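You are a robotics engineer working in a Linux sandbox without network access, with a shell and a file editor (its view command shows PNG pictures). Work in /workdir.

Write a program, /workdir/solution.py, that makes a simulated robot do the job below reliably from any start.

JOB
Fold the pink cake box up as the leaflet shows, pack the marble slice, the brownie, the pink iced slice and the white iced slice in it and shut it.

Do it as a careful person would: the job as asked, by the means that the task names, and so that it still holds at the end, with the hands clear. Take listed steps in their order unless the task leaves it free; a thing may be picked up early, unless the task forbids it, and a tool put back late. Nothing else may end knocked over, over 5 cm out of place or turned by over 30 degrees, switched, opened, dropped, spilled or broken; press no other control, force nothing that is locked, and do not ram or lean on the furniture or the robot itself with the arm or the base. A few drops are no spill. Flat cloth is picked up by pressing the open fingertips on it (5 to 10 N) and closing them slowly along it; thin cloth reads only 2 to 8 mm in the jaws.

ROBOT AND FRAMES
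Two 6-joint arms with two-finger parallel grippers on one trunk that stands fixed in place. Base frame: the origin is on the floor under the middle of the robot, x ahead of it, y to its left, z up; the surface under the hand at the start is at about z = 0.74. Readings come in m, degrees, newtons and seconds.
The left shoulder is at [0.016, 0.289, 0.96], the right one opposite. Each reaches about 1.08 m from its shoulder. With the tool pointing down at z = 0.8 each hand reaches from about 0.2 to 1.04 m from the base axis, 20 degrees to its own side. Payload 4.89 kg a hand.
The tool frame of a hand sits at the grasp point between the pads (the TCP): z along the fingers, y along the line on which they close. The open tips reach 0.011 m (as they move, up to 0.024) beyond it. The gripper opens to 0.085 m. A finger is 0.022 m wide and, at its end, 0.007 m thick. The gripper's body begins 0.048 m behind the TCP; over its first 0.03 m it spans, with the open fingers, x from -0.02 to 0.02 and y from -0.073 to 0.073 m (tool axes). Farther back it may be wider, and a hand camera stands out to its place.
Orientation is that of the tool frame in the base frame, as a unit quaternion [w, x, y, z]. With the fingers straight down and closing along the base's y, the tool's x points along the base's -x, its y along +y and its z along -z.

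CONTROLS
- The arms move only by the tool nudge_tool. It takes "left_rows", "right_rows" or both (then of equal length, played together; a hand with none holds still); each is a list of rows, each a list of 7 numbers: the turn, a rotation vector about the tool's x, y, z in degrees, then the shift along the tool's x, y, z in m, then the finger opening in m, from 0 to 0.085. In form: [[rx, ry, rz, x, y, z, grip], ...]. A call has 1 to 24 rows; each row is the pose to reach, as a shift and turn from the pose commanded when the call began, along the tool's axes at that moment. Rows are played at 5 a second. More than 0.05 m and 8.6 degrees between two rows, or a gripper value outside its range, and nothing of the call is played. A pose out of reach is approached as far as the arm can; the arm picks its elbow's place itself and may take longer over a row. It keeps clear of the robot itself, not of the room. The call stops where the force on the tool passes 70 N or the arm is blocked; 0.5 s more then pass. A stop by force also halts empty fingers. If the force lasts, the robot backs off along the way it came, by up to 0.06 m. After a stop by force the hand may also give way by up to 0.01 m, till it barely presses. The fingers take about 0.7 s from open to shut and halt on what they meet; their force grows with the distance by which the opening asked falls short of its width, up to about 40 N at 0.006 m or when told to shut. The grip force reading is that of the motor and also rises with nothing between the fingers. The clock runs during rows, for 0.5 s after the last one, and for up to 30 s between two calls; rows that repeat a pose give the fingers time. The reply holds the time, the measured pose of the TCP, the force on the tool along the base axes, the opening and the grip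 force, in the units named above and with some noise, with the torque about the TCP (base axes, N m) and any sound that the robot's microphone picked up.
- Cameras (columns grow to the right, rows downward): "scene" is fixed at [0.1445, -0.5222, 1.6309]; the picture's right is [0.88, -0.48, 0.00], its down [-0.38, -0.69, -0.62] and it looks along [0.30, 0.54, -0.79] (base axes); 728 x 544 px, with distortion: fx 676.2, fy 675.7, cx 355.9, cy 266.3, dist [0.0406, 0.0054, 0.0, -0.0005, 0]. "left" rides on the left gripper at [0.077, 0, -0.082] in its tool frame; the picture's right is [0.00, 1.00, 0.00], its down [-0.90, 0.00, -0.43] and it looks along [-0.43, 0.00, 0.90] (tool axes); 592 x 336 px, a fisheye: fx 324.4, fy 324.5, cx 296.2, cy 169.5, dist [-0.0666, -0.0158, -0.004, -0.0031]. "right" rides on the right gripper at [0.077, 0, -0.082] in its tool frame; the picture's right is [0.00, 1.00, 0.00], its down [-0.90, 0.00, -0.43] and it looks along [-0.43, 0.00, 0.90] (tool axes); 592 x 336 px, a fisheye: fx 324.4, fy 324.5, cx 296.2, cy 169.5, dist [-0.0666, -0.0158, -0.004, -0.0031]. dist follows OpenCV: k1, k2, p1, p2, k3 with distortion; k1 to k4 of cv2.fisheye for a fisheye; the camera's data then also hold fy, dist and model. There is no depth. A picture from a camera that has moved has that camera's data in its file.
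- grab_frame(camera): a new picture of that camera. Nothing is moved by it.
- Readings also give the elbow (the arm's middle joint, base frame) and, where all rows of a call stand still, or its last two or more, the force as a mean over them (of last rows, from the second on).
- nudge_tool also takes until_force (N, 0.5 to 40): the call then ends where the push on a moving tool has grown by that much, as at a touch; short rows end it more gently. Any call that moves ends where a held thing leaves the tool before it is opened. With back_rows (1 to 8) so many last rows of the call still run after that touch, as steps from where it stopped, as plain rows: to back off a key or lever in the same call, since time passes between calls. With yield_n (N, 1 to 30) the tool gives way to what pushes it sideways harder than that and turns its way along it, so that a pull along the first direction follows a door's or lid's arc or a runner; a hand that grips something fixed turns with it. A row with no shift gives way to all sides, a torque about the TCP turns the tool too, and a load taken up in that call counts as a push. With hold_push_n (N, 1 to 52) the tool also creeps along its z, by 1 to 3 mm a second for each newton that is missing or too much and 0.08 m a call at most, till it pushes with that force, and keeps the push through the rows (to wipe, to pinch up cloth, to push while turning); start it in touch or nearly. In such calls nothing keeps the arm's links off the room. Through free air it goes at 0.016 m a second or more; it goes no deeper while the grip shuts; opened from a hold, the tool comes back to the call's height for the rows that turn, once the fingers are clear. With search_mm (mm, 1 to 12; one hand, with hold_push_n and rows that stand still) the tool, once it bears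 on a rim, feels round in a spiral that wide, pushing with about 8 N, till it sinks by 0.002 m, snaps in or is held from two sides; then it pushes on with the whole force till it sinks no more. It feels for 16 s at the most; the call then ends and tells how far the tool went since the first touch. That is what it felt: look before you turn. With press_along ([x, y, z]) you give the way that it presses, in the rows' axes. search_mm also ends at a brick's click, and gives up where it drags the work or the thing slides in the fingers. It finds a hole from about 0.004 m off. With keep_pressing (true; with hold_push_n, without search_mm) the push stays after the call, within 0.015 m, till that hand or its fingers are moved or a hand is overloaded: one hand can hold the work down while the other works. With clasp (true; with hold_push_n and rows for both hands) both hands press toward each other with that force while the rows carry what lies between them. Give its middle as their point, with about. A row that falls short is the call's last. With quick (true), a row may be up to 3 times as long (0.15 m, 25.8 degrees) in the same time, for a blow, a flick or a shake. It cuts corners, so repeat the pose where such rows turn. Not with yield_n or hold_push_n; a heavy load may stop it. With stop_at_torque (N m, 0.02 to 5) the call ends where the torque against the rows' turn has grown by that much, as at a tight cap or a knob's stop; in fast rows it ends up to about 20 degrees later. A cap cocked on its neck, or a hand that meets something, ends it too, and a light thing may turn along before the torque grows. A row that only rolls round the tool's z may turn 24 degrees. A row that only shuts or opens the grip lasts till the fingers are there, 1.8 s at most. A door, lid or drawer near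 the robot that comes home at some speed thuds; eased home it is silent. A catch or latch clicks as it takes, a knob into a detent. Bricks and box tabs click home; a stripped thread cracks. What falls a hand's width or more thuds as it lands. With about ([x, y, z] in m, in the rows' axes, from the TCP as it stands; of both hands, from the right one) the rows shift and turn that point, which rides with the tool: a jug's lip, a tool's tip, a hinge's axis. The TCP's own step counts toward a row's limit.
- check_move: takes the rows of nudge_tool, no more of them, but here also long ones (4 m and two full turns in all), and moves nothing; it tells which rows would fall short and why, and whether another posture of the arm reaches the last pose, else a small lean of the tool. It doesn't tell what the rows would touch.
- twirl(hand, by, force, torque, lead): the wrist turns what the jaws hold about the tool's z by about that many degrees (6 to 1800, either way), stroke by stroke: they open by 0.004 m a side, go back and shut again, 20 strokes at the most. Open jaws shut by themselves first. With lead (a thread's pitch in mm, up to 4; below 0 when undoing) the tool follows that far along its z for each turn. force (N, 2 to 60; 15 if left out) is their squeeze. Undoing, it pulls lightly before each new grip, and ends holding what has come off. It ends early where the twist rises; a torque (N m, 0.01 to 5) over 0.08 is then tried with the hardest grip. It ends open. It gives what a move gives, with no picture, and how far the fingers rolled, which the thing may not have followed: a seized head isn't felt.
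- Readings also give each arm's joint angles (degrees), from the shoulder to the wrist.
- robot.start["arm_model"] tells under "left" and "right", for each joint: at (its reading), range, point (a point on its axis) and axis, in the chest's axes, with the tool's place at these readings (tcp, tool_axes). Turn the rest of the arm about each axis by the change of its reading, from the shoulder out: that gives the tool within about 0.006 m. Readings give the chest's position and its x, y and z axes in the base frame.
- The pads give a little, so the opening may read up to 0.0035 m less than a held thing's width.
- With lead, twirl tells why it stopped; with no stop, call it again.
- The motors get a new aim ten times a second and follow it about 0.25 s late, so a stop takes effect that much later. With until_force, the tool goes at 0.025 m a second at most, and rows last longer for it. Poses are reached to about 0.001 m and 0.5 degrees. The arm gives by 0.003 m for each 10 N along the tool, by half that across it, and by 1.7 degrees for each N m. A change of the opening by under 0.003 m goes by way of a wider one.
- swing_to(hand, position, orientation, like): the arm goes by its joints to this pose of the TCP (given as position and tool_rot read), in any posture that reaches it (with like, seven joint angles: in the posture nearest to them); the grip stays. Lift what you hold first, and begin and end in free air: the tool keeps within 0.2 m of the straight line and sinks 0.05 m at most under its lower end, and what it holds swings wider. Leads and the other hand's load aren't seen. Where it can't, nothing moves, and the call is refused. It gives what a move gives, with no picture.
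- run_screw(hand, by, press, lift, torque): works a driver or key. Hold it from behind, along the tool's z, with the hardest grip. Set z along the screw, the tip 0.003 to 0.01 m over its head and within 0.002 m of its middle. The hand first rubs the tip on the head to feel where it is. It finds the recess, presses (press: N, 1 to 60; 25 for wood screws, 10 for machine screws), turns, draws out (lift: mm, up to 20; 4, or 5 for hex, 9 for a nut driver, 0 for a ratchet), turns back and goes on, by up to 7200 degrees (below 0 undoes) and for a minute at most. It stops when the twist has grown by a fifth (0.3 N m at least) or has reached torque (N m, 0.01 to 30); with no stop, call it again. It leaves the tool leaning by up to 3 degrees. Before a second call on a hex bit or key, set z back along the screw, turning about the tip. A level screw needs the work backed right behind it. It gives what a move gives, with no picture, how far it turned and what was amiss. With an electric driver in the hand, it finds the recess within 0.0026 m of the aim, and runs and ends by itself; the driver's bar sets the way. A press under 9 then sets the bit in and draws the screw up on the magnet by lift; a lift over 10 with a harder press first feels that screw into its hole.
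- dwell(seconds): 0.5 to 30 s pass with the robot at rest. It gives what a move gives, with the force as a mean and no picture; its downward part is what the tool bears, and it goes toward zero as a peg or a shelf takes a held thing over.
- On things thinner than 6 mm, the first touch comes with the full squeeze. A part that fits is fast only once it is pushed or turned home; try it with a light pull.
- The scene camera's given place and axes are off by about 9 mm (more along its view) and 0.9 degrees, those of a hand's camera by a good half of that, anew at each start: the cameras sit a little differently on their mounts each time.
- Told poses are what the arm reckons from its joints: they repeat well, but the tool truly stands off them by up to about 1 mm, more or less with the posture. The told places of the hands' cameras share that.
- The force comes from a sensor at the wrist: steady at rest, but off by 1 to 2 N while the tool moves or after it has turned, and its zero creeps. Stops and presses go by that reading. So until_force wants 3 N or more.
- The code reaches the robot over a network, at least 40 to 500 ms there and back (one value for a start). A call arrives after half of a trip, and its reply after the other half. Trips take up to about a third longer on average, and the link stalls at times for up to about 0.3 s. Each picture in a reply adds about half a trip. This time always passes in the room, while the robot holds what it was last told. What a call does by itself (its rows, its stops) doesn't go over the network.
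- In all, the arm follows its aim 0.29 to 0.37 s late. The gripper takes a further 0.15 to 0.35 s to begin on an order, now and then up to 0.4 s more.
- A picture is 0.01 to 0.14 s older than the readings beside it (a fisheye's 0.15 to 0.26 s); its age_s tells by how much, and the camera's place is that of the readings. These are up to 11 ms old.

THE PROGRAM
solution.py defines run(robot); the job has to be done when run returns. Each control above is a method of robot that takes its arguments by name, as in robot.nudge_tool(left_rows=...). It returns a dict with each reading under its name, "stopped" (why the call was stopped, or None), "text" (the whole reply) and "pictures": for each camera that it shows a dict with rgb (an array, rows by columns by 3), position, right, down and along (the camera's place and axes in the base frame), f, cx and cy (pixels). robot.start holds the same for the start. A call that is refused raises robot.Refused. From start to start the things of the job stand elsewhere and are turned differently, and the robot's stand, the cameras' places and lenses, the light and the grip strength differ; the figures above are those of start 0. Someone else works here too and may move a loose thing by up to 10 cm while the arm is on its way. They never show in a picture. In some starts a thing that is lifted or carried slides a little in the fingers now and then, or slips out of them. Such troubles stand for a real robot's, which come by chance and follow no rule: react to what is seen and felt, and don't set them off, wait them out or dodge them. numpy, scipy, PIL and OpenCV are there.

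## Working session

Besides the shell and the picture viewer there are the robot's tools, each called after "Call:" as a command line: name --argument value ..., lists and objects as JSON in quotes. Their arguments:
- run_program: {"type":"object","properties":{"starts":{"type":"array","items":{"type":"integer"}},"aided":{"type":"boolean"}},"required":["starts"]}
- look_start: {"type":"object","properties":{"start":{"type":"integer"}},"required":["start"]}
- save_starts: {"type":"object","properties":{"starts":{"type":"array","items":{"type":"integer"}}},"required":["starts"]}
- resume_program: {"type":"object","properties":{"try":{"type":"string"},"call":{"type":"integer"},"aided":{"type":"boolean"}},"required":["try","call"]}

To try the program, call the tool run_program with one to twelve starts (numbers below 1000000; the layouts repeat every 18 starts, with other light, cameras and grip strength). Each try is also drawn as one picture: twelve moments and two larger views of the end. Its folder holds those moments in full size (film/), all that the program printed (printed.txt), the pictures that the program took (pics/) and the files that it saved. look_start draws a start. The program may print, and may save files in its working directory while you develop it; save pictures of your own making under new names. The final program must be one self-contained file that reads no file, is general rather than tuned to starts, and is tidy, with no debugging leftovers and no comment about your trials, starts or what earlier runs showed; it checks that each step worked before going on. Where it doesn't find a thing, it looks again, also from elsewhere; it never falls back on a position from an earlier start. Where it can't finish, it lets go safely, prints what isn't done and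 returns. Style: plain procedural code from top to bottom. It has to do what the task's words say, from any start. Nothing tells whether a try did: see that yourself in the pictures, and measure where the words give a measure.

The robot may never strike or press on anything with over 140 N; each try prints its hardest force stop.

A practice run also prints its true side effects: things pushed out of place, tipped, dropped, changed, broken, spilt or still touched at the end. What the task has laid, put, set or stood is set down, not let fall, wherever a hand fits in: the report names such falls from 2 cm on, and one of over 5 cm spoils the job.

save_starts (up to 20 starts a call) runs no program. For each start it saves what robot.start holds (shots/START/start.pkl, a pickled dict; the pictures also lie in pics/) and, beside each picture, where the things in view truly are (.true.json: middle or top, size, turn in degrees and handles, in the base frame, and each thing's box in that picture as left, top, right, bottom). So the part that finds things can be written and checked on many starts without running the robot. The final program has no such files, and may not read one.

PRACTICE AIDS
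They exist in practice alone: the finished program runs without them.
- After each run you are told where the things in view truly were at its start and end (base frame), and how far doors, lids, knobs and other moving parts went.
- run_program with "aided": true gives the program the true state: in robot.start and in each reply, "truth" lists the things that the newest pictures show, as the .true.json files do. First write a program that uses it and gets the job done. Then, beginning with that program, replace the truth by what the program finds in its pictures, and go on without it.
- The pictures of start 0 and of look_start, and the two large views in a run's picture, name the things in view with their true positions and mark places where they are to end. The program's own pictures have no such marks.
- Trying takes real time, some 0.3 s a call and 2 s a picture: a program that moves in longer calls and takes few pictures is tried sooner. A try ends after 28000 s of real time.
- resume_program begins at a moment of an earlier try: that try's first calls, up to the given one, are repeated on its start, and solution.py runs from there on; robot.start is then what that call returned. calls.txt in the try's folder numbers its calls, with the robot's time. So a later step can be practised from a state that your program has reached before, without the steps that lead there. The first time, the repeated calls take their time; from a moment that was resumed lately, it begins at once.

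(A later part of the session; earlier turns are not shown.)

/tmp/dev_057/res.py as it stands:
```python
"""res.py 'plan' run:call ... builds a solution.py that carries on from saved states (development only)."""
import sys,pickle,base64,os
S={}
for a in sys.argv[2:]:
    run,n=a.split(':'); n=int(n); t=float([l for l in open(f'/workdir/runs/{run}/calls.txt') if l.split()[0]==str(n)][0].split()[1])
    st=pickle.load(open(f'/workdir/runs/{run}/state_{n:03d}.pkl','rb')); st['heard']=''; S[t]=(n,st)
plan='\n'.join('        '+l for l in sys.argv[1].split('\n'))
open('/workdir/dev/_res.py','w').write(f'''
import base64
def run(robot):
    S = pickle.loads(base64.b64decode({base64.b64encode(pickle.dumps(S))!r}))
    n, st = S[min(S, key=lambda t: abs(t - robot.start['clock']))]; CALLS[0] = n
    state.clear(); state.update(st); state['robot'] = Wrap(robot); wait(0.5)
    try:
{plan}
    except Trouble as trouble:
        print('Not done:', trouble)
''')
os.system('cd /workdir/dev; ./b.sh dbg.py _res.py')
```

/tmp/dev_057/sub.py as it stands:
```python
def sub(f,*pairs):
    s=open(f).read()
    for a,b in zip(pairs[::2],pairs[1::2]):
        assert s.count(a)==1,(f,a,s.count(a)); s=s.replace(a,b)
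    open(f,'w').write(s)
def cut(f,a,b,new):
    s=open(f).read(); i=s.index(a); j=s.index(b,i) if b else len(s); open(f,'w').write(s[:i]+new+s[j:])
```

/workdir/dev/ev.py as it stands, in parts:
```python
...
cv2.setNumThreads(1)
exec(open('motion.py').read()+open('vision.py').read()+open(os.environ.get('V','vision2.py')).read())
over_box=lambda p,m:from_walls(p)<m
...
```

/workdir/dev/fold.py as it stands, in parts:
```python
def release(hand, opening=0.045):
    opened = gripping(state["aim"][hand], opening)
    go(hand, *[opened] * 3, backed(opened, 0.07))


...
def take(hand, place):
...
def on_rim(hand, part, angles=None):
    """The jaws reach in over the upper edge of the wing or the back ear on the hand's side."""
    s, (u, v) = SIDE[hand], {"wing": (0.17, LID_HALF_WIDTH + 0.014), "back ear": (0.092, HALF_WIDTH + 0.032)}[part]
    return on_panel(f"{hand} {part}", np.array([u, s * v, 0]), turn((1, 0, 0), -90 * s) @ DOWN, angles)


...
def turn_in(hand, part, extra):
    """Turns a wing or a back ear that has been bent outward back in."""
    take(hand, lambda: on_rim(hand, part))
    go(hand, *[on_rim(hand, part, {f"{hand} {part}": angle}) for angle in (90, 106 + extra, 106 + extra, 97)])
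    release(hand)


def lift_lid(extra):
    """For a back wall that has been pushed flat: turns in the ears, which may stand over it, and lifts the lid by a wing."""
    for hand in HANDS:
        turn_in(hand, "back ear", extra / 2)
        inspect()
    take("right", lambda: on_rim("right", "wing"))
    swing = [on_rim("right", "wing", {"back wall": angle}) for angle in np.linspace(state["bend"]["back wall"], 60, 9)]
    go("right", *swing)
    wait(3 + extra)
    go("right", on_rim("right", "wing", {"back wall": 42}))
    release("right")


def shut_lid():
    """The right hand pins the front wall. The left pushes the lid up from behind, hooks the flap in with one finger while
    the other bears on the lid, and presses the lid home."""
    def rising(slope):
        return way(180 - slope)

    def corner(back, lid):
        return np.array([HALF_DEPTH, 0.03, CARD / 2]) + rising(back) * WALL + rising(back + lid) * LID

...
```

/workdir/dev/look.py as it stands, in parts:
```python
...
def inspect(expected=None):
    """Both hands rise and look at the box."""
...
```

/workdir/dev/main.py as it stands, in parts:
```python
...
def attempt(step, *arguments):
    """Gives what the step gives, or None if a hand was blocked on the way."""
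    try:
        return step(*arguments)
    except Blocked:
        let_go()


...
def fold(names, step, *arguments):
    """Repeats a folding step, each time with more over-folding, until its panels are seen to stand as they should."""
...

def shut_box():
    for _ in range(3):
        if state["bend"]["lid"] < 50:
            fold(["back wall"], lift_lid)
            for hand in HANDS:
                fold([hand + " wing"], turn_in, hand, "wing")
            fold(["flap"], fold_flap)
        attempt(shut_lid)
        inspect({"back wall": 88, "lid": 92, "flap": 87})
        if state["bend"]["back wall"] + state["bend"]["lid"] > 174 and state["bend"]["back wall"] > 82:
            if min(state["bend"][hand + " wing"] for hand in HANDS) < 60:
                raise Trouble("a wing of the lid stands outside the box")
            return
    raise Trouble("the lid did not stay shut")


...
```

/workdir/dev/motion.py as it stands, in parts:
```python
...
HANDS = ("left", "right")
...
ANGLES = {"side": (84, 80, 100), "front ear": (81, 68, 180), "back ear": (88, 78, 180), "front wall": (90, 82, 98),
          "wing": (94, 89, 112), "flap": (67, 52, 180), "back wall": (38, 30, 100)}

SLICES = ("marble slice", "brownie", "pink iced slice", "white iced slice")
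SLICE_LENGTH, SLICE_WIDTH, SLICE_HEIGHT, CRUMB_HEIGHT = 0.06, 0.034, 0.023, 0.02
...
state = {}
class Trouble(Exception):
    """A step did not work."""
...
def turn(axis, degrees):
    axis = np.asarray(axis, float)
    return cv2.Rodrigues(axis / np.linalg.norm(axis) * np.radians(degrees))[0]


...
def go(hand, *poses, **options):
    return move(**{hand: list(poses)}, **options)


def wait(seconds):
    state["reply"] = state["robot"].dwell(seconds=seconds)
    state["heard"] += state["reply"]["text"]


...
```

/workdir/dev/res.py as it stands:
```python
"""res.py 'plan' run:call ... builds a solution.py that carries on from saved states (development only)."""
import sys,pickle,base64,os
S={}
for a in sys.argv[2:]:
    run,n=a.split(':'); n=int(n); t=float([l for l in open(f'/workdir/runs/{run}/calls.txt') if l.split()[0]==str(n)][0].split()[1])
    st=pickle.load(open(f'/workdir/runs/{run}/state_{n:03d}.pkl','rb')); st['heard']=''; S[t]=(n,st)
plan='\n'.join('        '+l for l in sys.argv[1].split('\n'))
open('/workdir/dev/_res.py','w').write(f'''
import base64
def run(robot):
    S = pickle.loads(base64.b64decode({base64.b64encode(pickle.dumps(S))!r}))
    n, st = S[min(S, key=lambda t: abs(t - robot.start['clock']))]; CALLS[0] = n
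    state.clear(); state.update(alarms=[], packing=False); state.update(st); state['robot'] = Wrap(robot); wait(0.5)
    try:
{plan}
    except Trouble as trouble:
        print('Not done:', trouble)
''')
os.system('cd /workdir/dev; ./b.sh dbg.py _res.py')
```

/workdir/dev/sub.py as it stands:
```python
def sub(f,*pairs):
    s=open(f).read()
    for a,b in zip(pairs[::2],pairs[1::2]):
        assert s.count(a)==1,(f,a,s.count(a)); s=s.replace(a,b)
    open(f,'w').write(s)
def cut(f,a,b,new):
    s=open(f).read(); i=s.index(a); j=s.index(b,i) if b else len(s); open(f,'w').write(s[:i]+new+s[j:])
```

```bash
cd /workdir; cut -c1-230 runs/087_start56/log.txt
```

```text
296  t588 | brownie=[7,21,13]/-0/t0 ms=[5,63,13]/-0/t0 box=[2,-1,1]/-0/t0 bw=9 iw=95 lbe=71 lfe=90 lw=94 ls=89 rbe=87 rw=94 rs=91 wt=84 pis=[8,-23,13]/-0/t0 wis=[8,-64,13]/-0/t0
297 inspect t590 L[49.8,99.9,249.7] g84.8 R[49.6,-99.7,249.8] g85.2 | fw=90
298 inspect t591 |
299 inspect pic left |
300 inspect pic right |
   MATCH 2 True [527,527] [0.4133,0.1421,-0.7408] true at [1.7,-1.1] fw=90(90) wt=90(84) iw=90(95) bw=7(9) flap=65(?) ls=90(89) lw=95(94) lfe=90(90) lbe=88(71) rs=90(91) rw=96(94) rfe=90(?) rbe=88(87)
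   SAVED 300
301 take/pinch t594 L[63.6,66.4,105.3] g44.9 | lid=-2
302 pinch/box_stayed pic right |
   MATCH 1 True [317,317] [0.4149,0.1421,-0.6767] true at [0.1,-1.1] 
303 take/pinch t598 L[63.2,66.0,32.5] g2.0 | brownie=[7,21,13]/1/t0 ms=[4,63,13]/-0/t0 box=[2,-1,1]/1/t0 bw=11 lbe=88 pis=[7,-23,13]/-0/t0 wis=[9,-64,13]/1/t0
304 lift_lid/turn_in t600 L[59.4,67.0,32.4] g2.0 | brownie=[7,22,13]/-0/t0 ms=[5,64,13]/-0/t0 lbe=97 pis=[8,-22,13]/-0/t0 wis=[9,-64,13]/-0/t0
305 turn_in/release t602 L[59.2,66.8,104.9] g44.9 | lbe=90
306 lift_lid/inspect t605 L[50.7,100.8,250.4] g84.8 Fl[0,-3,0] R[49.9,-99.8,249.9] g85.2 |
307 lift_lid/inspect t606 Fl[0,-3,0] |
308 lift_lid/inspect pic left |
309 lift_lid/inspect pic right |
   MATCH 2 True [574,578] [0.4132,0.1425,-0.4306] true at [1.9,-1.5] fw=90(90) wt=90(84) iw=90(95) bw=9(10) flap=66(?) ls=90(89) lw=95(94) lfe=90(90) lbe=88(90) rs=90(91) rw=95(94) rfe=90(?) rbe=88(87)
   SAVED 309
310 take/pinch t609 R[63.2,-66.8,105.1] g45.2 |
311 pinch/box_stayed pic left |
   MATCH 1 True [322,322] [0.4122,0.1426,-0.3109] true at [2.8,-1.6] 
312 take/pinch t613 R[63.7,-67.0,32.6] g2.0 | brownie=[8,22,14]/-1/t0 ms=[5,64,14]/-1/t0 box=[1,-1,1]/-1/t0 lbe=89 rbe=89 pis=[7,-22,14]/-1/t0 wis=[7,-64,14]/-1/t0
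313 lift_lid/turn_in t615 R[58.2,-67.0,32.5] g2.0 | brownie=[7,22,13]/-1/t0 ms=[4,64,13]/-2/t0 rbe=98 pis=[6,-22,13]/-1/t0 wis=[6,-63,13]/-1/t0
314 turn_in/release t617 R[58.6,-66.7,104.9] g44.9 | ms=[4,65,13]/-2/t0 rbe=90 pis=[6,-21,13]/-1/t0
315 lift_lid/inspect t620 L[50.4,100.4,250.2] g84.8 R[49.6,-100.2,250.4] g84.8 |
316 lift_lid/inspect t621 |
317 lift_lid/inspect pic left |
318 lift_lid/inspect pic right |
   MATCH 2 True [549,550] [0.412,0.1432,-1.1348] true at [2.0,-1.1] fw=90(90) wt=90(84) iw=90(95) bw=10(11) flap=66(?) ls=90(89) lw=95(94) lfe=90(90) lbe=88(89) rs=90(91) rw=95(94) rfe=90(?) rbe=88(90)
   SAVED 318
319 take/pinch t626 R[153.9,-84.8,102.7] g44.9 | flap=70
320 pinch/box_stayed pic left |
   MATCH 1 True [316,316] [0.411,0.1431,-1.0054] true at [3.0,-1.1] 
321 take/pinch t630 R[165.9,-91.4,31.6] g2.0 | brownie=[8,22,13]/0/t0 cft=[99,-311,5]/-82/t0 ms=[5,64,13]/0/t0 rw=95
322 shut_box/lift_lid t633 R[105.3,-91.5,99.5] g2.0 Fr[-3,1,-1] | brownie=[4,23,16]/-1/t2 ms=[2,66,15]/-1/t2 box=[-2,1,3]/-1/t2 bw=55 lid=3 pis=[3,-20,16]/-1/t2 wis=[3,-62,16]/-1/t2
323 shut_box/lift_lid t636 Fr[-3,0,-1] | brownie=[5,23,15]/-1/t1 ms=[2,65,15]/-1/t1 box=[-2,1,3]/-1/t1 pis=[3,-21,16]/-1/t1 wis=[3,-63,16]/-1/t1
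324 shut_box/lift_lid t638 R[133.1,-91.3,81.5] g2.0 Fr[-3,-1,-1] | brownie=[7,22,14]/0/t1 ms=[4,64,14]/-1/t1 box=[1,0,2]/0/t1 bw=42 lid=-1 rw=96 pis=[6,-22,14]/0/t1 wis=[7,-64,14]/0/t1
325 lift_lid/release t641 R[85.6,-85.1,134.9] g44.9 Fr[-3,-1,-1] | brownie=[7,22,13]/0/t0 ms=[4,65,13]/-1/t0 box=[1,0,1]/0/t0 bw=19 rw=95 pis=[6,-22,13]/0/t0 wis=[7,-64,13]/0/t0
326 shut_box/inspect t644 L[50.4,100.6,250.1] g84.8 R[50.4,-99.1,249.9] g84.8 |
327 shut_box/inspect t646 |
328 shut_box/inspect pic left |
329 shut_box/inspect pic right |
   MATCH 2 True [609,611] [0.4109,0.1442,-1.1731] true at [2.1,-1.1] fw=90(90) wt=90(84) iw=90(95) bw=18(19) flap=68(70) ls=90(89) lw=95(94) lfe=90(90) lbe=88(89) rs=90(91) rw=95(94) rfe=90(?) rbe=88(90)
   SAVED 329
330 take/pinch t649 L[62.8,65.8,104.9] g44.9 |
331 pinch/box_stayed pic right |
   MATCH 1 True [323,323] [0.4117,0.1438,-1.0575] true at [1.3,-0.7] 
332 take/pinch t653 L[62.9,66.0,32.2] g2.0 | ms=[4,64,13]/0/t0 box=[1,-1,1]/0/t0 lbe=88
333 lift_lid/turn_in t655 L[59.2,66.5,32.2] g2.0 | brownie=[8,22,13]/0/t0 ms=[5,64,13]/-1/t0 lbe=97 pis=[8,-22,13]/0/t0 wis=[8,-64,13]/0/t0
334 turn_in/release t658 L[59.0,66.6,105.3] g44.9 | lbe=90
335 lift_lid/inspect t660 L[50.6,99.8,250.1] g84.8 R[50.3,-99.5,250.0] g84.8 | rw=94
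336 lift_lid/inspect t661 |
337 lift_lid/inspect pic left |
338 lift_lid/inspect pic right |
   MATCH 2 True [622,622] [0.4107,0.1446,-1.0325] true at [1.3,-1.5] fw=90(90) wt=90(84) iw=90(95) bw=18(19) flap=68(70) ls=90(89) lw=94(94) lfe=90(90) lbe=88(90) rs=90(91) rw=95(94) rfe=90(?) rbe=88(90)
   SAVED 338
339 take/pinch t664 R[62.9,-66.5,105.3] g44.9 |
340 pinch/box_stayed pic left |
   MATCH 1 True [328,328] [0.4098,0.1447,-0.9819] true at [2.2,-1.7] 
341 take/pinch t668 R[63.5,-67.3,32.9] g2.0 | box=[0,-1,1]/0/t0 lbe=89 rbe=89 pis=[6,-21,13]/-1/t0 wis=[6,-63,13]/-1/t0
342 lift_lid/turn_in t670 R[58.3,-67.0,32.8] g2.0 | brownie=[7,23,13]/0/t0 ms=[4,65,13]/-1/t0 box=[0,-1,1]/-1/t0 rbe=98
343 turn_in/release t673 R[59.1,-66.8,104.7] g44.9 | ms=[5,65,13]/-1/t0 box=[0,-1,1]/0/t0 rbe=90
344 lift_lid/inspect t675 L[50.3,99.9,249.9] g84.8 R[49.9,-99.0,249.8] g84.8 |
345 lift_lid/inspect t676 |
346 lift_lid/inspect pic left |
347 lift_lid/inspect pic right |
   MATCH 2 True [610,609] [0.4096,0.1454,-1.476] true at [1.4,-1.4] fw=90(90) wt=90(84) iw=90(95) bw=18(19) flap=67(70) ls=90(89) lw=95(94) lfe=90(90) lbe=88(89) rs=90(91) rw=95(94) rfe=90(?) rbe=88(90)
   SAVED 347
348 take/pinch t681 R[138.2,-84.3,115.1] g44.9 Fr[-3,1,1] |
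349 pinch/box_stayed pic left |
   MATCH 1 True [322,322] [0.4087,0.1456,-1.4385] true at [2.3,-1.5] 
350 take/pinch t685 R[159.9,-91.7,45.9] g2.0 Fr[-3,0,0] | ms=[5,64,13]/-1/t0 rw=96
351 shut_box/lift_lid t688 R[106.1,-90.8,99.6] g2.0 Fr[-3,-1,0] | brownie=[6,24,15]/-1/t1 ms=[4,66,15]/-2/t1 box=[-1,1,3]/-1/t1 bw=56 lid=3 rw=94 pis=[5,-20,16]/-1/t1 wis=[5,-62,16]/-2/t1
352 shut_box/lift_lid t699 Fr[-3,0,0] |
353 shut_box/lift_lid t701 R[133.9,-90.5,81.7] g2.0 Fr[-4,1,0] | brownie=[8,22,14]/0/t1 ms=[4,65,14]/-1/t1 box=[1,0,2]/0/t1 bw=42 lid=-1 rw=96 pis=[7,-21,14]/0/t1 wis=[8,-63,14]/-1/t1
354 lift_lid/release t703 R[85.6,-84.2,135.3] g44.9 | brownie=[8,22,13]/0/t0 ms=[5,65,13]/-1/t0 box=[1,0,1]/0/t0 bw=19 lid=-0 rw=95 pis=[7,-21,13]/0/t0 wis=[8,-63,13]/-1/t0
355 shut_box/inspect t707 L[50.1,99.9,249.9] g84.8 R[50.4,-99.3,250.0] g84.8 |
356 shut_box/inspect t708 |
357 shut_box/inspect pic left |
358 shut_box/inspect pic right |
   MATCH 2 True [593,592] [0.409,0.146,-1.2197] true at [2.0,-1.0] fw=90(90) wt=90(84) iw=90(95) bw=18(19) flap=68(70) ls=90(89) lw=94(94) lfe=90(90) lbe=88(89) rs=90(91) rw=95(94) rfe=90(?) rbe=88(90)
   SAVED 358
359 take/pinch t712 L[62.8,66.6,105.2] g44.9 |
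360 pinch/box_stayed pic right |
   MATCH 1 True [325,325] [0.4103,0.1455,-1.0006] true at [0.7,-0.5] 
361 take/pinch t716 L[63.4,66.4,32.3] g2.0 | brownie=[8,21,13]/0/t0 ms=[5,63,13]/0/t0 box=[1,-1,1]/0/t0 lbe=88 pis=[6,-22,13]/0/t0 wis=[7,-64,13]/-1/t0
362 lift_lid/turn_in t718 L[58.9,66.5,32.5] g2.0 | brownie=[8,21,14]/0/t0 ms=[5,63,14]/-1/t0 lbe=97 pis=[6,-22,14]/0/t0 wis=[7,-64,14]/-1/t0
363 turn_in/release t721 L[58.9,66.7,105.0] g44.9 | brownie=[8,21,13]/0/t0 ms=[5,63,13]/0/t0 lbe=90 pis=[6,-22,13]/0/t0 wis=[7,-64,13]/-1/t0
364 lift_lid/inspect t723 L[49.9,99.9,250.2] g84.8 R[50.4,-99.2,250.1] g84.8 | rw=94
365 lift_lid/inspect t724 |
366 lift_lid/inspect pic left |
367 lift_lid/inspect pic right |
   MATCH 2 True [563,563] [0.4087,0.1459,-1.0394] true at [1.4,-0.8] fw=90(90) wt=90(84) iw=90(95) bw=18(19) flap=67(70) ls=90(89) lw=95(94) lfe=90(90) lbe=88(90) rs=90(91) rw=95(94) rfe=90(?) rbe=88(90)
   SAVED 367
368 take/pinch t728 R[63.1,-67.2,104.9] g44.9 |
369 pinch/box_stayed pic left |
   MATCH 1 True [324,324] [0.4077,0.1459,-0.9438] true at [2.3,-0.8] 
370 take/pinch t732 R[63.5,-66.9,32.7] g2.0 | brownie=[8,22,14]/-1/t0 ms=[5,64,14]/-1/t0 box=[0,-1,1]/-1/t0 lbe=89 rbe=89 pis=[6,-22,14]/-1/t0 wis=[6,-64,14]/-2/t0
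371 lift_lid/turn_in t734 R[59.4,-67.1,32.6] g2.0 | brownie=[8,21,13]/0/t0 ms=[5,63,13]/-1/t0 box=[0,-1,1]/0/t0 rbe=97 pis=[6,-22,13]/-1/t0 wis=[7,-64,13]/-1/t0
372 turn_in/release t736 R[59.1,-67.3,104.5] g44.9 | rbe=90
373 lift_lid/inspect t739 L[49.7,99.9,250.2] g84.8 R[50.2,-99.6,249.9] g84.8 |
374 lift_lid/inspect t740 |
375 lift_lid/inspect pic left |
376 lift_lid/inspect pic right |
   MATCH 2 True [603,600] [0.4078,0.1461,-1.3864] true at [1.2,-1.1] fw=90(90) wt=90(84) iw=90(95) bw=18(19) flap=68(70) ls=90(89) lw=95(94) lfe=90(90) lbe=88(89) rs=90(91) rw=95(94) rfe=90(?) rbe=88(90)
   SAVED 376
377 take/pinch t746 R[138.4,-85.0,115.1] g44.9 |
378 pinch/box_stayed pic left |
   MATCH 1 True [320,320] [0.4068,0.1464,-1.3634] true at [2.2,-1.4] 
379 take/pinch t749 R[160.2,-91.8,46.1] g2.0 Fr[-3,0,0] | rw=95
380 shut_box/lift_lid t752 R[105.8,-91.2,99.6] g2.0 Fr[-3,0,0] | brownie=[7,23,15]/-1/t1 ms=[4,65,15]/-1/t1 box=[-1,1,3]/-1/t1 bw=56 lid=3 rw=94 pis=[4,-20,16]/-2/t1 wis=[4,-62,16]/-2/t1
381 shut_box/lift_lid t772 Fr[-3,0,0] |
382 shut_box/lift_lid t773 R[134.0,-90.9,81.4] g2.0 Fr[-3,0,0] | brownie=[9,22,14]/0/t0 ms=[6,64,14]/-1/t0 box=[1,0,1]/0/t0 bw=43 lid=-1 rw=95 pis=[7,-21,14]/-1/t0 wis=[8,-63,14]/-1/t0
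383 lift_lid/release t776 R[85.4,-84.8,135.4] g44.9 | brownie=[9,22,13]/0/t0 ms=[6,64,13]/-1/t0 bw=19 lid=-0 pis=[7,-21,13]/-1/t0 wis=[8,-63,13]/-1/t0
384 shut_box/inspect t780 L[50.1,100.2,250.1] g84.8 R[50.6,-99.2,250.8] g84.8 |
385 shut_box/inspect t781 |
386 shut_box/inspect pic left |
387 shut_box/inspect pic right |
   MATCH 2 True [590,591] [0.4079,0.1471,-1.3623] true at [1.1,-1.1] fw=90(90) wt=90(84) iw=90(95) bw=18(19) flap=67(70) ls=90(89) lw=95(94) lfe=90(90) lbe=88(89) rs=90(91) rw=95(94) rfe=90(?) rbe=88(90)
   SAVED 387
```

```bash
cd /workdir/dev; cat > e.py <<'E'
from sub import sub,cut
cut('fold.py','def lift_lid(extra):','def shut_lid():','''def lift_lid(extra):
    """For a back wall that has been pushed flat: turns in the ears, which may stand over it, and lifts the lid by a wing."""
    def holding(back):
        place, rot, grip = on_rim("right", "wing", {"back wall": back})
        return place, rot @ turn((0, 1, 0), 30), grip

    for hand in HANDS:
        turn_in(hand, "back ear", extra / 2)
        inspect()
    take("right", lambda: holding(state["bend"]["back wall"]))
    go("right", *map(holding, np.linspace(state["bend"]["back wall"], 87, 12)))
    wait(3 + extra)
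    go("right", *map(holding, np.linspace(87, 42, 7)))
    release("right")


''')
E
python3 e.py; python3 res.py 'for hand in HANDS: state["aim"][hand] = measured(hand) + (OPEN,)
inspect()
shut_box()' 082_start56:295
```

```text
(no output)
```

Call:
resume_program --try "082_start56" --call 295 --aided true

```text
start 56: the program ran to its end; ended at 786 s after 92 calls; force stops 0; side effects: none; picture: runs/088_start56/film.png
truly, at the start (base frame, m): pink cake box middle [0.513, 0.166, 0.741], turned -90.0 degrees; marble slice middle [0.541, -0.116, 0.755], turned -173.0 degrees; pink cake box inside top [0.514, 0.166, 0.742], turned -90.0 degrees; brownie middle [0.458, -0.126, 0.755], turned -173.0 degrees; pink iced slice middle [0.469, -0.225, 0.755], turned -173.0 degrees; white iced slice middle [0.553, -0.215, 0.755], turned -173.0 degrees; pink cake box lid middle [0.691, 0.165, 0.741], turned to 0.0 degrees (shut 90.0, open 0.0); pink cake box back wall middle [0.604, 0.165, 0.741], turned to -0.0 degrees (shut 90.0, open 0.0); pink cake box left lid wing middle [0.695, 0.277, 0.741], turned to 0.0 degrees (shut 90.0, open 0.0); pink cake box left back ear middle [0.604, 0.287, 0.741], turned to 0.0 degrees (shut 90.0, open 0.0); pink cake box lid flap middle [0.774, 0.164, 0.741], turned to -0.0 degrees (shut 90.0, open 0.0); pink cake box right lid wing middle [0.693, 0.053, 0.741], turned to 0.0 degrees (shut 90.0, open 0.0); pink cake box left side middle [0.514, 0.288, 0.741], turned to -0.0 degrees (shut 90.0, open 0.0); pink cake box right back ear middle [0.602, 0.044, 0.741], turned to 0.0 degrees (shut 90.0, open 0.0); pink cake box right side middle [0.512, 0.044, 0.741], turned to -0.0 degrees (shut 90.0, open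 0.0); box leaflet middle [0.959, 0.209, 0.873], turned -93.0 degrees
truly, at the end (base frame, m): pink cake box middle [0.409, 0.143, 0.741], turned -91.0 degrees; marble slice middle [0.413, 0.208, 0.753], turned -91.0 degrees; pink cake box inside top [0.41, 0.143, 0.742], turned -91.0 degrees; brownie middle [0.416, 0.165, 0.753], turned -90.0 degrees; pink iced slice middle [0.416, 0.121, 0.753], turned -90.0 degrees; white iced slice middle [0.415, 0.079, 0.753], turned -90.0 degrees; pink cake box right lid wing middle [0.566, 0.05, 0.812], turned to 94.5 degrees (shut 90.0, open 0.0); pink cake box left lid wing middle [0.569, 0.232, 0.812], turned to 93.7 degrees (shut 90.0, open 0.0); pink cake box right back ear middle [0.47, 0.074, 0.766], turned to 89.9 degrees (shut 90.0, open 0.0); pink cake box left back ear middle [0.472, 0.211, 0.767], turned to 89.2 degrees (shut 90.0, open 0.0); pink cake box right side middle [0.407, 0.047, 0.767], turned to 90.6 degrees (shut 90.0, open 0.0); pink cake box left side middle [0.41, 0.24, 0.767], turned to 89.0 degrees (shut 90.0, open 0.0); pink cake box lid flap middle [0.625, 0.14, 0.843], turned to 69.9 degrees (shut 90.0, open 0.0); pink cake box wall top middle [0.346, 0.144, 0.793], turned to 84.0 degrees (shut 90.0, open 0.0); pink cake box lid middle [0.573, 0.141, 0.793], turned to -0.1 degrees (shut 90.0, open 0.0); pink cake box left front ear middle [0.347, 0.211, 0.767], turned to 89.6 degrees (shut 90.0, open 0.0)
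truly, parts that move: pink cake box lid turns from 90 (shut) to 0 (open) degrees: 0 at the start, -2 to 8.6 on the way, -0.1 at the end; pink cake box back wall turns from 90 (shut) to 0 (open) degrees: -0 at the start, -0 to 78 on the way, 27.6 at the end; pink cake box left lid wing turns from 90 (shut) to 0 (open) degrees: 0 at the start, 0 to 93.9 on the way, 93.7 at the end; pink cake box left back ear turns from 90 (shut) to 0 (open) degrees: 0 at the start, 0 to 97.3 on the way, 89.2 at the end; pink cake box lid flap turns from 90 (shut) to 0 (open) degrees: -0 at the start, -0 to 70 on the way, 69.9 at the end; pink cake box right lid wing turns from 90 (shut) to 0 (open) degrees: 0 at the start, 0 to 95.7 on the way, 94.5 at the end; pink cake box left side turns from 90 (shut) to 0 (open) degrees: -0 at the start, -0 to 89 on the way, 89 at the end; pink cake box right back ear turns from 90 (shut) to 0 (open) degrees: 0 at the start, 0 to 97.7 on the way, 89.9 at the end
Not done: the back wall did not stay in place
```

```bash
cd /workdir; sed -n '/^319/,$p' runs/088_start56/log.txt | grep -v "pic \|MATCH 1\|SAVED" | sed -E 's/(brownie|ms|pis|wis)=[^ ]* ?//g' | cut -c1-200 | head -50
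```

```text
319 take/pinch t626 R[179.5,-85.6,100.1] g44.9 | flap=70
321 take/pinch t630 R[153.5,-91.1,32.8] g2.0 | cft=[99,-311,5]/-82/t0 box=[2,-1,1]/0/t0 rw=96 
322 shut_box/lift_lid t634 R[52.7,-91.0,95.1] g2.0 Fr[-3,-1,0] | box=[-6,2,3]/-2/t1 bw=77 lid=9 rw=93 
323 shut_box/lift_lid t637 Fr[-3,0,0] | box=[-6,2,2]/-2/t1 
324 shut_box/lift_lid t640 R[122.9,-91.1,76.2] g2.0 Fr[-3,0,-2] | box=[1,-2,1]/0/t0 bw=43 lid=-1 rw=96 
325 lift_lid/release t642 R[107.8,-85.6,146.7] g44.9 | bw=25 rw=95 
326 shut_box/inspect t646 L[49.9,100.5,250.0] g84.8 R[50.7,-99.1,250.4] g84.8 |
327 shut_box/inspect t647 |
   MATCH 2 True [562,562] [0.4117,0.1421,-0.7377] true at [1.3,-1.1] fw=90(90) wt=90(84) iw=90(95) bw=24(25) flap=67(70) ls=90(89) lw=95(94) lfe=90(90) lbe=88(89) rs=90(91) rw=95(94) rfe=90(?) rbe=88(
330 take/pinch t650 L[63.6,66.7,104.5] g44.9 |
332 take/pinch t654 L[63.4,66.5,32.5] g2.0 | box=[1,-1,1]/1/t0 lbe=88 
333 lift_lid/turn_in t656 L[59.1,66.8,32.4] g2.0 | box=[1,-1,1]/-0/t0 lbe=97 
334 turn_in/release t659 L[59.0,66.8,105.2] g44.9 | lbe=90
335 lift_lid/inspect t661 L[50.4,100.3,250.0] g84.8 R[50.5,-98.8,250.4] g84.8 | rw=94
336 lift_lid/inspect t662 |
   MATCH 2 True [572,572] [0.4114,0.1422,-0.5607] true at [1.7,-1.1] fw=90(90) wt=90(84) iw=90(95) bw=24(25) flap=68(70) ls=90(89) lw=95(94) lfe=90(90) lbe=88(90) rs=90(91) rw=95(94) rfe=90(?) rbe=88(
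339 take/pinch t666 R[63.5,-67.2,104.6] g44.9 |
341 take/pinch t670 R[63.6,-67.9,31.9] g2.0 | box=[1,0,1]/-0/t0 lbe=89 rbe=89 
342 lift_lid/turn_in t672 R[58.7,-66.5,32.7] g2.0 | box=[1,1,1]/-0/t0 rbe=98 
343 turn_in/release t674 R[59.1,-66.4,105.1] g44.9 | bw=24 rbe=90 
344 lift_lid/inspect t676 L[49.6,100.5,249.9] g84.8 R[49.6,-99.0,250.3] g84.8 |
345 lift_lid/inspect t678 |
   MATCH 2 True [534,531] [0.4102,0.1442,-1.0812] true at [1.9,-1.2] fw=90(90) wt=90(84) iw=90(95) bw=23(24) flap=67(70) ls=90(89) lw=95(94) lfe=90(90) lbe=88(89) rs=90(91) rw=95(94) rfe=90(?) rbe=88(
348 take/pinch t683 R[151.5,-84.8,125.4] g44.9 |
350 take/pinch t687 R[143.2,-91.0,53.9] g2.0 | rw=96 
351 shut_box/lift_lid t690 R[52.6,-90.9,95.2] g2.0 | box=[-5,2,2]/-2/t1 bw=78 lid=8 rw=93 
352 shut_box/lift_lid t702 Fr[-3,0,0] | 
353 shut_box/lift_lid t704 R[122.6,-91.2,75.8] g2.0 Fr[-3,1,0] | box=[1,-1,1]/0/t0 bw=43 lid=-1 rw=96 
354 lift_lid/release t706 R[108.2,-85.5,146.2] g44.9 | bw=27 rw=95 
355 shut_box/inspect t710 L[50.8,99.7,249.9] g84.8 R[50.5,-99.5,250.0] g84.8 |
356 shut_box/inspect t712 |
   MATCH 2 True [544,548] [0.4098,0.1437,-0.6995] true at [1.2,-0.7] fw=90(90) wt=90(84) iw=90(95) bw=26(27) flap=70(70) ls=90(89) lw=95(94) lfe=90(90) lbe=88(89) rs=90(91) rw=95(94) rfe=90(?) rbe=88(
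359 take/pinch t715 L[62.7,66.5,105.7] g44.9 |
361 take/pinch t719 L[63.2,66.4,32.5] g2.0 | box=[1,-2,1]/1/t0 lbe=88 
362 lift_lid/turn_in t721 L[58.7,66.6,32.5] g2.0 | lbe=97 
363 turn_in/release t724 L[58.9,66.6,104.9] g44.9 | lbe=90
364 lift_lid/inspect t726 L[50.2,99.7,249.9] g84.8 Fl[-1,-3,0] R[50.1,-99.0,250.0] g84.8 | rw=94
365 lift_lid/inspect t727 |
   MATCH 2 True [535,535] [0.4088,0.1435,-0.4638] true at [2.2,-1.5] fw=90(90) wt=90(84) iw=90(95) bw=26(27) flap=68(70) ls=90(89) lw=95(94) lfe=90(90) lbe=88(90) rs=90(91) rw=95(94) rfe=90(?) rbe=88(
368 take/pinch t730 R[63.8,-67.1,105.1] g44.9 |
370 take/pinch t734 R[64.0,-67.3,32.4] g2.0 | box=[1,0,1]/-1/t0 lbe=89 rbe=89 
371 lift_lid/turn_in t736 R[58.5,-67.3,32.5] g2.0 | box=[1,1,1]/-1/t0 rbe=98 
372 turn_in/release t739 R[58.8,-66.6,105.0] g44.9 | rbe=90
373 lift_lid/inspect t742 L[49.9,100.1,249.9] g84.8 R[50.3,-99.0,250.1] g84.8 |
374 lift_lid/inspect t743 |
   MATCH 2 True [505,506] [0.4077,0.1446,-1.2558] true at [2.3,-0.6] fw=90(90) wt=90(84) iw=90(95) bw=26(27) flap=67(70) ls=90(89) lw=95(94) lfe=90(90) lbe=88(89) rs=90(91) rw=95(94) rfe=90(?) rbe=88(
377 take/pinch t748 R[146.4,-85.5,129.0] g44.9 |
379 take/pinch t752 R[141.0,-91.2,57.2] g2.0 | box=[1,-1,1]/0/t0 rw=95
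380 shut_box/lift_lid t755 R[52.7,-90.9,95.4] g2.0 Fr[-3,-1,0] | box=[-5,1,2]/-2/t1 bw=78 lid=9 rw=93 
381 shut_box/lift_lid t775 Fr[-3,0,0] | lid=8 
```

```bash
cd /workdir/dev; cat > e.py <<'E'
from sub import sub,cut
cut('main.py','def shut_box():','        attempt(shut_lid)','''def ready_lid():
    """Sets right what has been bent since the lid was folded."""
    for extra in (0, 8, 16):
        if state["bend"]["back wall"] < LOWEST_LID:
            attempt(lift_lid, extra)
            inspect({"back wall": 26})
    if state["bend"]["back wall"] < LOWEST_LID:
        raise Trouble("the lid lies too flat")
    for hand in HANDS:
        fold([hand + " wing"], turn_in, hand, "wing")
    fold(["flap"], fold_flap)


def shut_box():
    for _ in range(3):
        if state["bend"]["lid"] < 50:
            ready_lid()
''')
sub('motion.py','"back wall": (38, 30, 100)}\n','"back wall": (38, 30, 100)}\nLOWEST_LID = 21\n')
sub('fold.py','wait(3 + extra)\n    go("right", *map(holding','wait(6 + extra)\n    go("right", *map(holding')
E
python3 e.py; python3 res.py 'for hand in HANDS: state["aim"][hand] = measured(hand) + (OPEN,)
inspect()
shut_box()' 082_start56:295
```

```text
(no output)
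```

Call:
resume_program --try "082_start56" --call 295 --aided true

```text
start 56: the program ran to its end; ended at 695 s after 55 calls; force stops 0; side effects: none; picture: runs/089_start56/film.png
truly, at the start (base frame, m): pink cake box middle [0.513, 0.166, 0.741], turned -90.0 degrees; marble slice middle [0.541, -0.116, 0.755], turned -173.0 degrees; pink cake box inside top [0.514, 0.166, 0.742], turned -90.0 degrees; brownie middle [0.458, -0.126, 0.755], turned -173.0 degrees; pink iced slice middle [0.469, -0.225, 0.755], turned -173.0 degrees; white iced slice middle [0.553, -0.215, 0.755], turned -173.0 degrees; pink cake box lid middle [0.691, 0.165, 0.741], turned to 0.0 degrees (shut 90.0, open 0.0); pink cake box back wall middle [0.604, 0.165, 0.741], turned to -0.0 degrees (shut 90.0, open 0.0); pink cake box left lid wing middle [0.695, 0.277, 0.741], turned to 0.0 degrees (shut 90.0, open 0.0); pink cake box left back ear middle [0.604, 0.287, 0.741], turned to 0.0 degrees (shut 90.0, open 0.0); pink cake box lid flap middle [0.774, 0.164, 0.741], turned to -0.0 degrees (shut 90.0, open 0.0); pink cake box right lid wing middle [0.693, 0.053, 0.741], turned to 0.0 degrees (shut 90.0, open 0.0); pink cake box left side middle [0.514, 0.288, 0.741], turned to -0.0 degrees (shut 90.0, open 0.0); pink cake box right back ear middle [0.602, 0.044, 0.741], turned to 0.0 degrees (shut 90.0, open 0.0); pink cake box right side middle [0.512, 0.044, 0.741], turned to -0.0 degrees (shut 90.0, open 0.0); box leaflet middle [0.959, 0.209, 0.873], turned -93.0 degrees
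truly, at the end (base frame, m): pink cake box right lid wing middle [0.414, 0.051, 0.773], turned to 93.9 degrees (shut 90.0, open 0.0); pink cake box lid middle [0.418, 0.142, 0.793], turned to 92.3 degrees (shut 90.0, open 0.0); pink cake box left lid wing middle [0.415, 0.234, 0.773], turned to 93.2 degrees (shut 90.0, open 0.0); pink cake box right side middle [0.411, 0.047, 0.767], turned to 90.8 degrees (shut 90.0, open 0.0); pink cake box left side middle [0.413, 0.238, 0.767], turned to 89.5 degrees (shut 90.0, open 0.0); pink cake box wall top middle [0.35, 0.143, 0.793], turned to 84.1 degrees (shut 90.0, open 0.0); pink cake box back wall middle [0.478, 0.142, 0.767], turned to 87.7 degrees (shut 90.0, open 0.0); pink cake box left front ear middle [0.35, 0.21, 0.767], turned to 89.6 degrees (shut 90.0, open 0.0); pink cake box lid flap middle [0.356, 0.143, 0.771], turned to 87.5 degrees (shut 90.0, open 0.0); pink cake box inner wall middle [0.353, 0.143, 0.768], turned to 95.1 degrees (shut 90.0, open 0.0); pink cake box front wall middle [0.347, 0.143, 0.767], turned to 89.5 degrees (shut 90.0, open 0.0); cake finger tray middle [0.505, -0.17, 0.745], turned -173.0 degrees
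truly, parts that move: pink cake box lid turns from 90 (shut) to 0 (open) degrees: 0 at the start, -2 to 92.6 on the way, 92.3 at the end; pink cake box back wall turns from 90 (shut) to 0 (open) degrees: -0 at the start, -0 to 87.7 on the way, 87.7 at the end; pink cake box left lid wing turns from 90 (shut) to 0 (open) degrees: 0 at the start, 0 to 93.9 on the way, 93.2 at the end; pink cake box left back ear turns from 90 (shut) to 0 (open) degrees: 0 at the start, 0 to 97.1 on the way, 89.5 at the end; pink cake box lid flap turns from 90 (shut) to 0 (open) degrees: -0 at the start, -0 to 108.7 on the way, 87.5 at the end; pink cake box right lid wing turns from 90 (shut) to 0 (open) degrees: 0 at the start, 0 to 95.2 on the way, 93.9 at the end; pink cake box left side turns from 90 (shut) to 0 (open) degrees: -0 at the start, -0 to 89.5 on the way, 89.5 at the end; pink cake box right back ear turns from 90 (shut) to 0 (open) degrees: 0 at the start, 0 to 97.8 on the way, 89.5 at the end
```

```bash
cd /workdir; sed -n '/^325/,$p' runs/089_start56/log.txt | grep -v "pic \|MATCH 1\|SAVED" | sed -E 's/(brownie|ms|pis|wis)=[^ ]* ?//g' | cut -c1-200 | head -30
```

```text
325 lift_lid/release t645 R[107.5,-85.9,146.9] g44.9 | bw=25 
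326 ready_lid/inspect t649 L[50.4,99.3,249.4] g84.8 R[50.0,-99.1,250.1] g84.8 |
327 ready_lid/inspect t650 |
   MATCH 2 True [542,546] [0.4102,0.1425,-0.6439] true at [1.8,-1.5] fw=90(90) wt=90(84) iw=90(95) bw=24(25) flap=68(70) ls=90(89) lw=95(94) lfe=90(90) lbe=88(89) rs=90(91) rw=95(94) rfe=90(?) rbe=88(
330 shut_lid/hold t656 R[-70.5,-44.3,90.2] g0.0 Fr[-3,1,0] |
332 shut_lid/hold t658 R[-69.8,-45.2,55.7] g0.0 Fr[-4,0,1] |
333 hold/press_down t660 R[-68.8,-44.9,51.4] g0.0 Fr[-5,-3,21] | lfe=91
335 shut_box/shut_lid t665 L[246.9,30.8,26.7] g0.0 Fr[-4,-1,19] | box=[2,0,1]/-0/t0 lfe=90 rw=94
336 shut_box/shut_lid t667 L[76.3,30.2,163.4] g0.0 Fl[0,1,-4] Fr[-4,-2,19] | lid=7 
337 shut_box/shut_lid t669 L[-11.6,30.3,118.2] g0.0 Fr[-4,-1,20] | lid=50
338 shut_box/shut_lid t672 L[-14.4,30.4,120.8] g0.0 Fr[-4,-2,20] | 
339 shut_box/shut_lid t674 L[-25.9,30.3,129.6] g47.9 Fr[-4,-2,20] | 
340 shut_box/shut_lid t676 L[-21.4,29.9,106.2] g48.5 Fr[-4,-2,20] | lid=54 flap=86
341 shut_box/shut_lid t678 L[-20.0,29.9,81.2] g48.5 Fr[-4,-2,19] | lw=93 lid=70 flap=109
342 shut_box/shut_lid t679 L[-24.4,29.7,67.3] g48.5 Fr[-4,-2,19] | lid=77 flap=108
343 shut_box/shut_lid t681 L[-35.5,29.7,81.0] g60.4 Fr[-4,-2,19] | lid=76 flap=97
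344 shut_box/shut_lid t684 L[-40.9,29.8,59.2] g60.4 Fl[0,-1,3] Fr[-4,-1,20] | lid=93 flap=88
345 shut_box/shut_lid t687 Fl[0,-1,3] Fr[-4,-2,19] | ls=90
346 shut_box/shut_lid t689 L[-41.3,29.6,119.9] g60.4 Fr[-4,-1,19] | lid=92
347 shut_box/inspect t693 L[49.4,100.6,249.3] g85.2 R[47.1,-100.3,247.4] g85.2 | bw=88 lbe=90
348 shut_box/inspect t694 |
   MATCH 2 True [532,466] [0.4106,0.1431,-0.0839] true at [1.4,-1.1] fw=90(90) wt=90(84) iw=90(95) bw=85(88) lid=93(92) flap=87(88) ls=90(90) lw=94(93) lfe=90(90) lbe=88(90) rs=90(91) rw=95(94) rfe=90
```

```bash
cd /workdir/dev; mkdir -p old/v81; cp motion.py vision.py vision2.py look.py fold.py pack.py main.py old/v81/; ./b.sh dbg.py; python3 mockrun.py 3 2>&1 | tail -5
```

```text
3 t=558 calls=236 [0.42  0.153 0.   ] [make_room/calibrate: elbow 22 (right)]  [lock_front/fold_front: arms 15 (link-10.005/knob)] 
```

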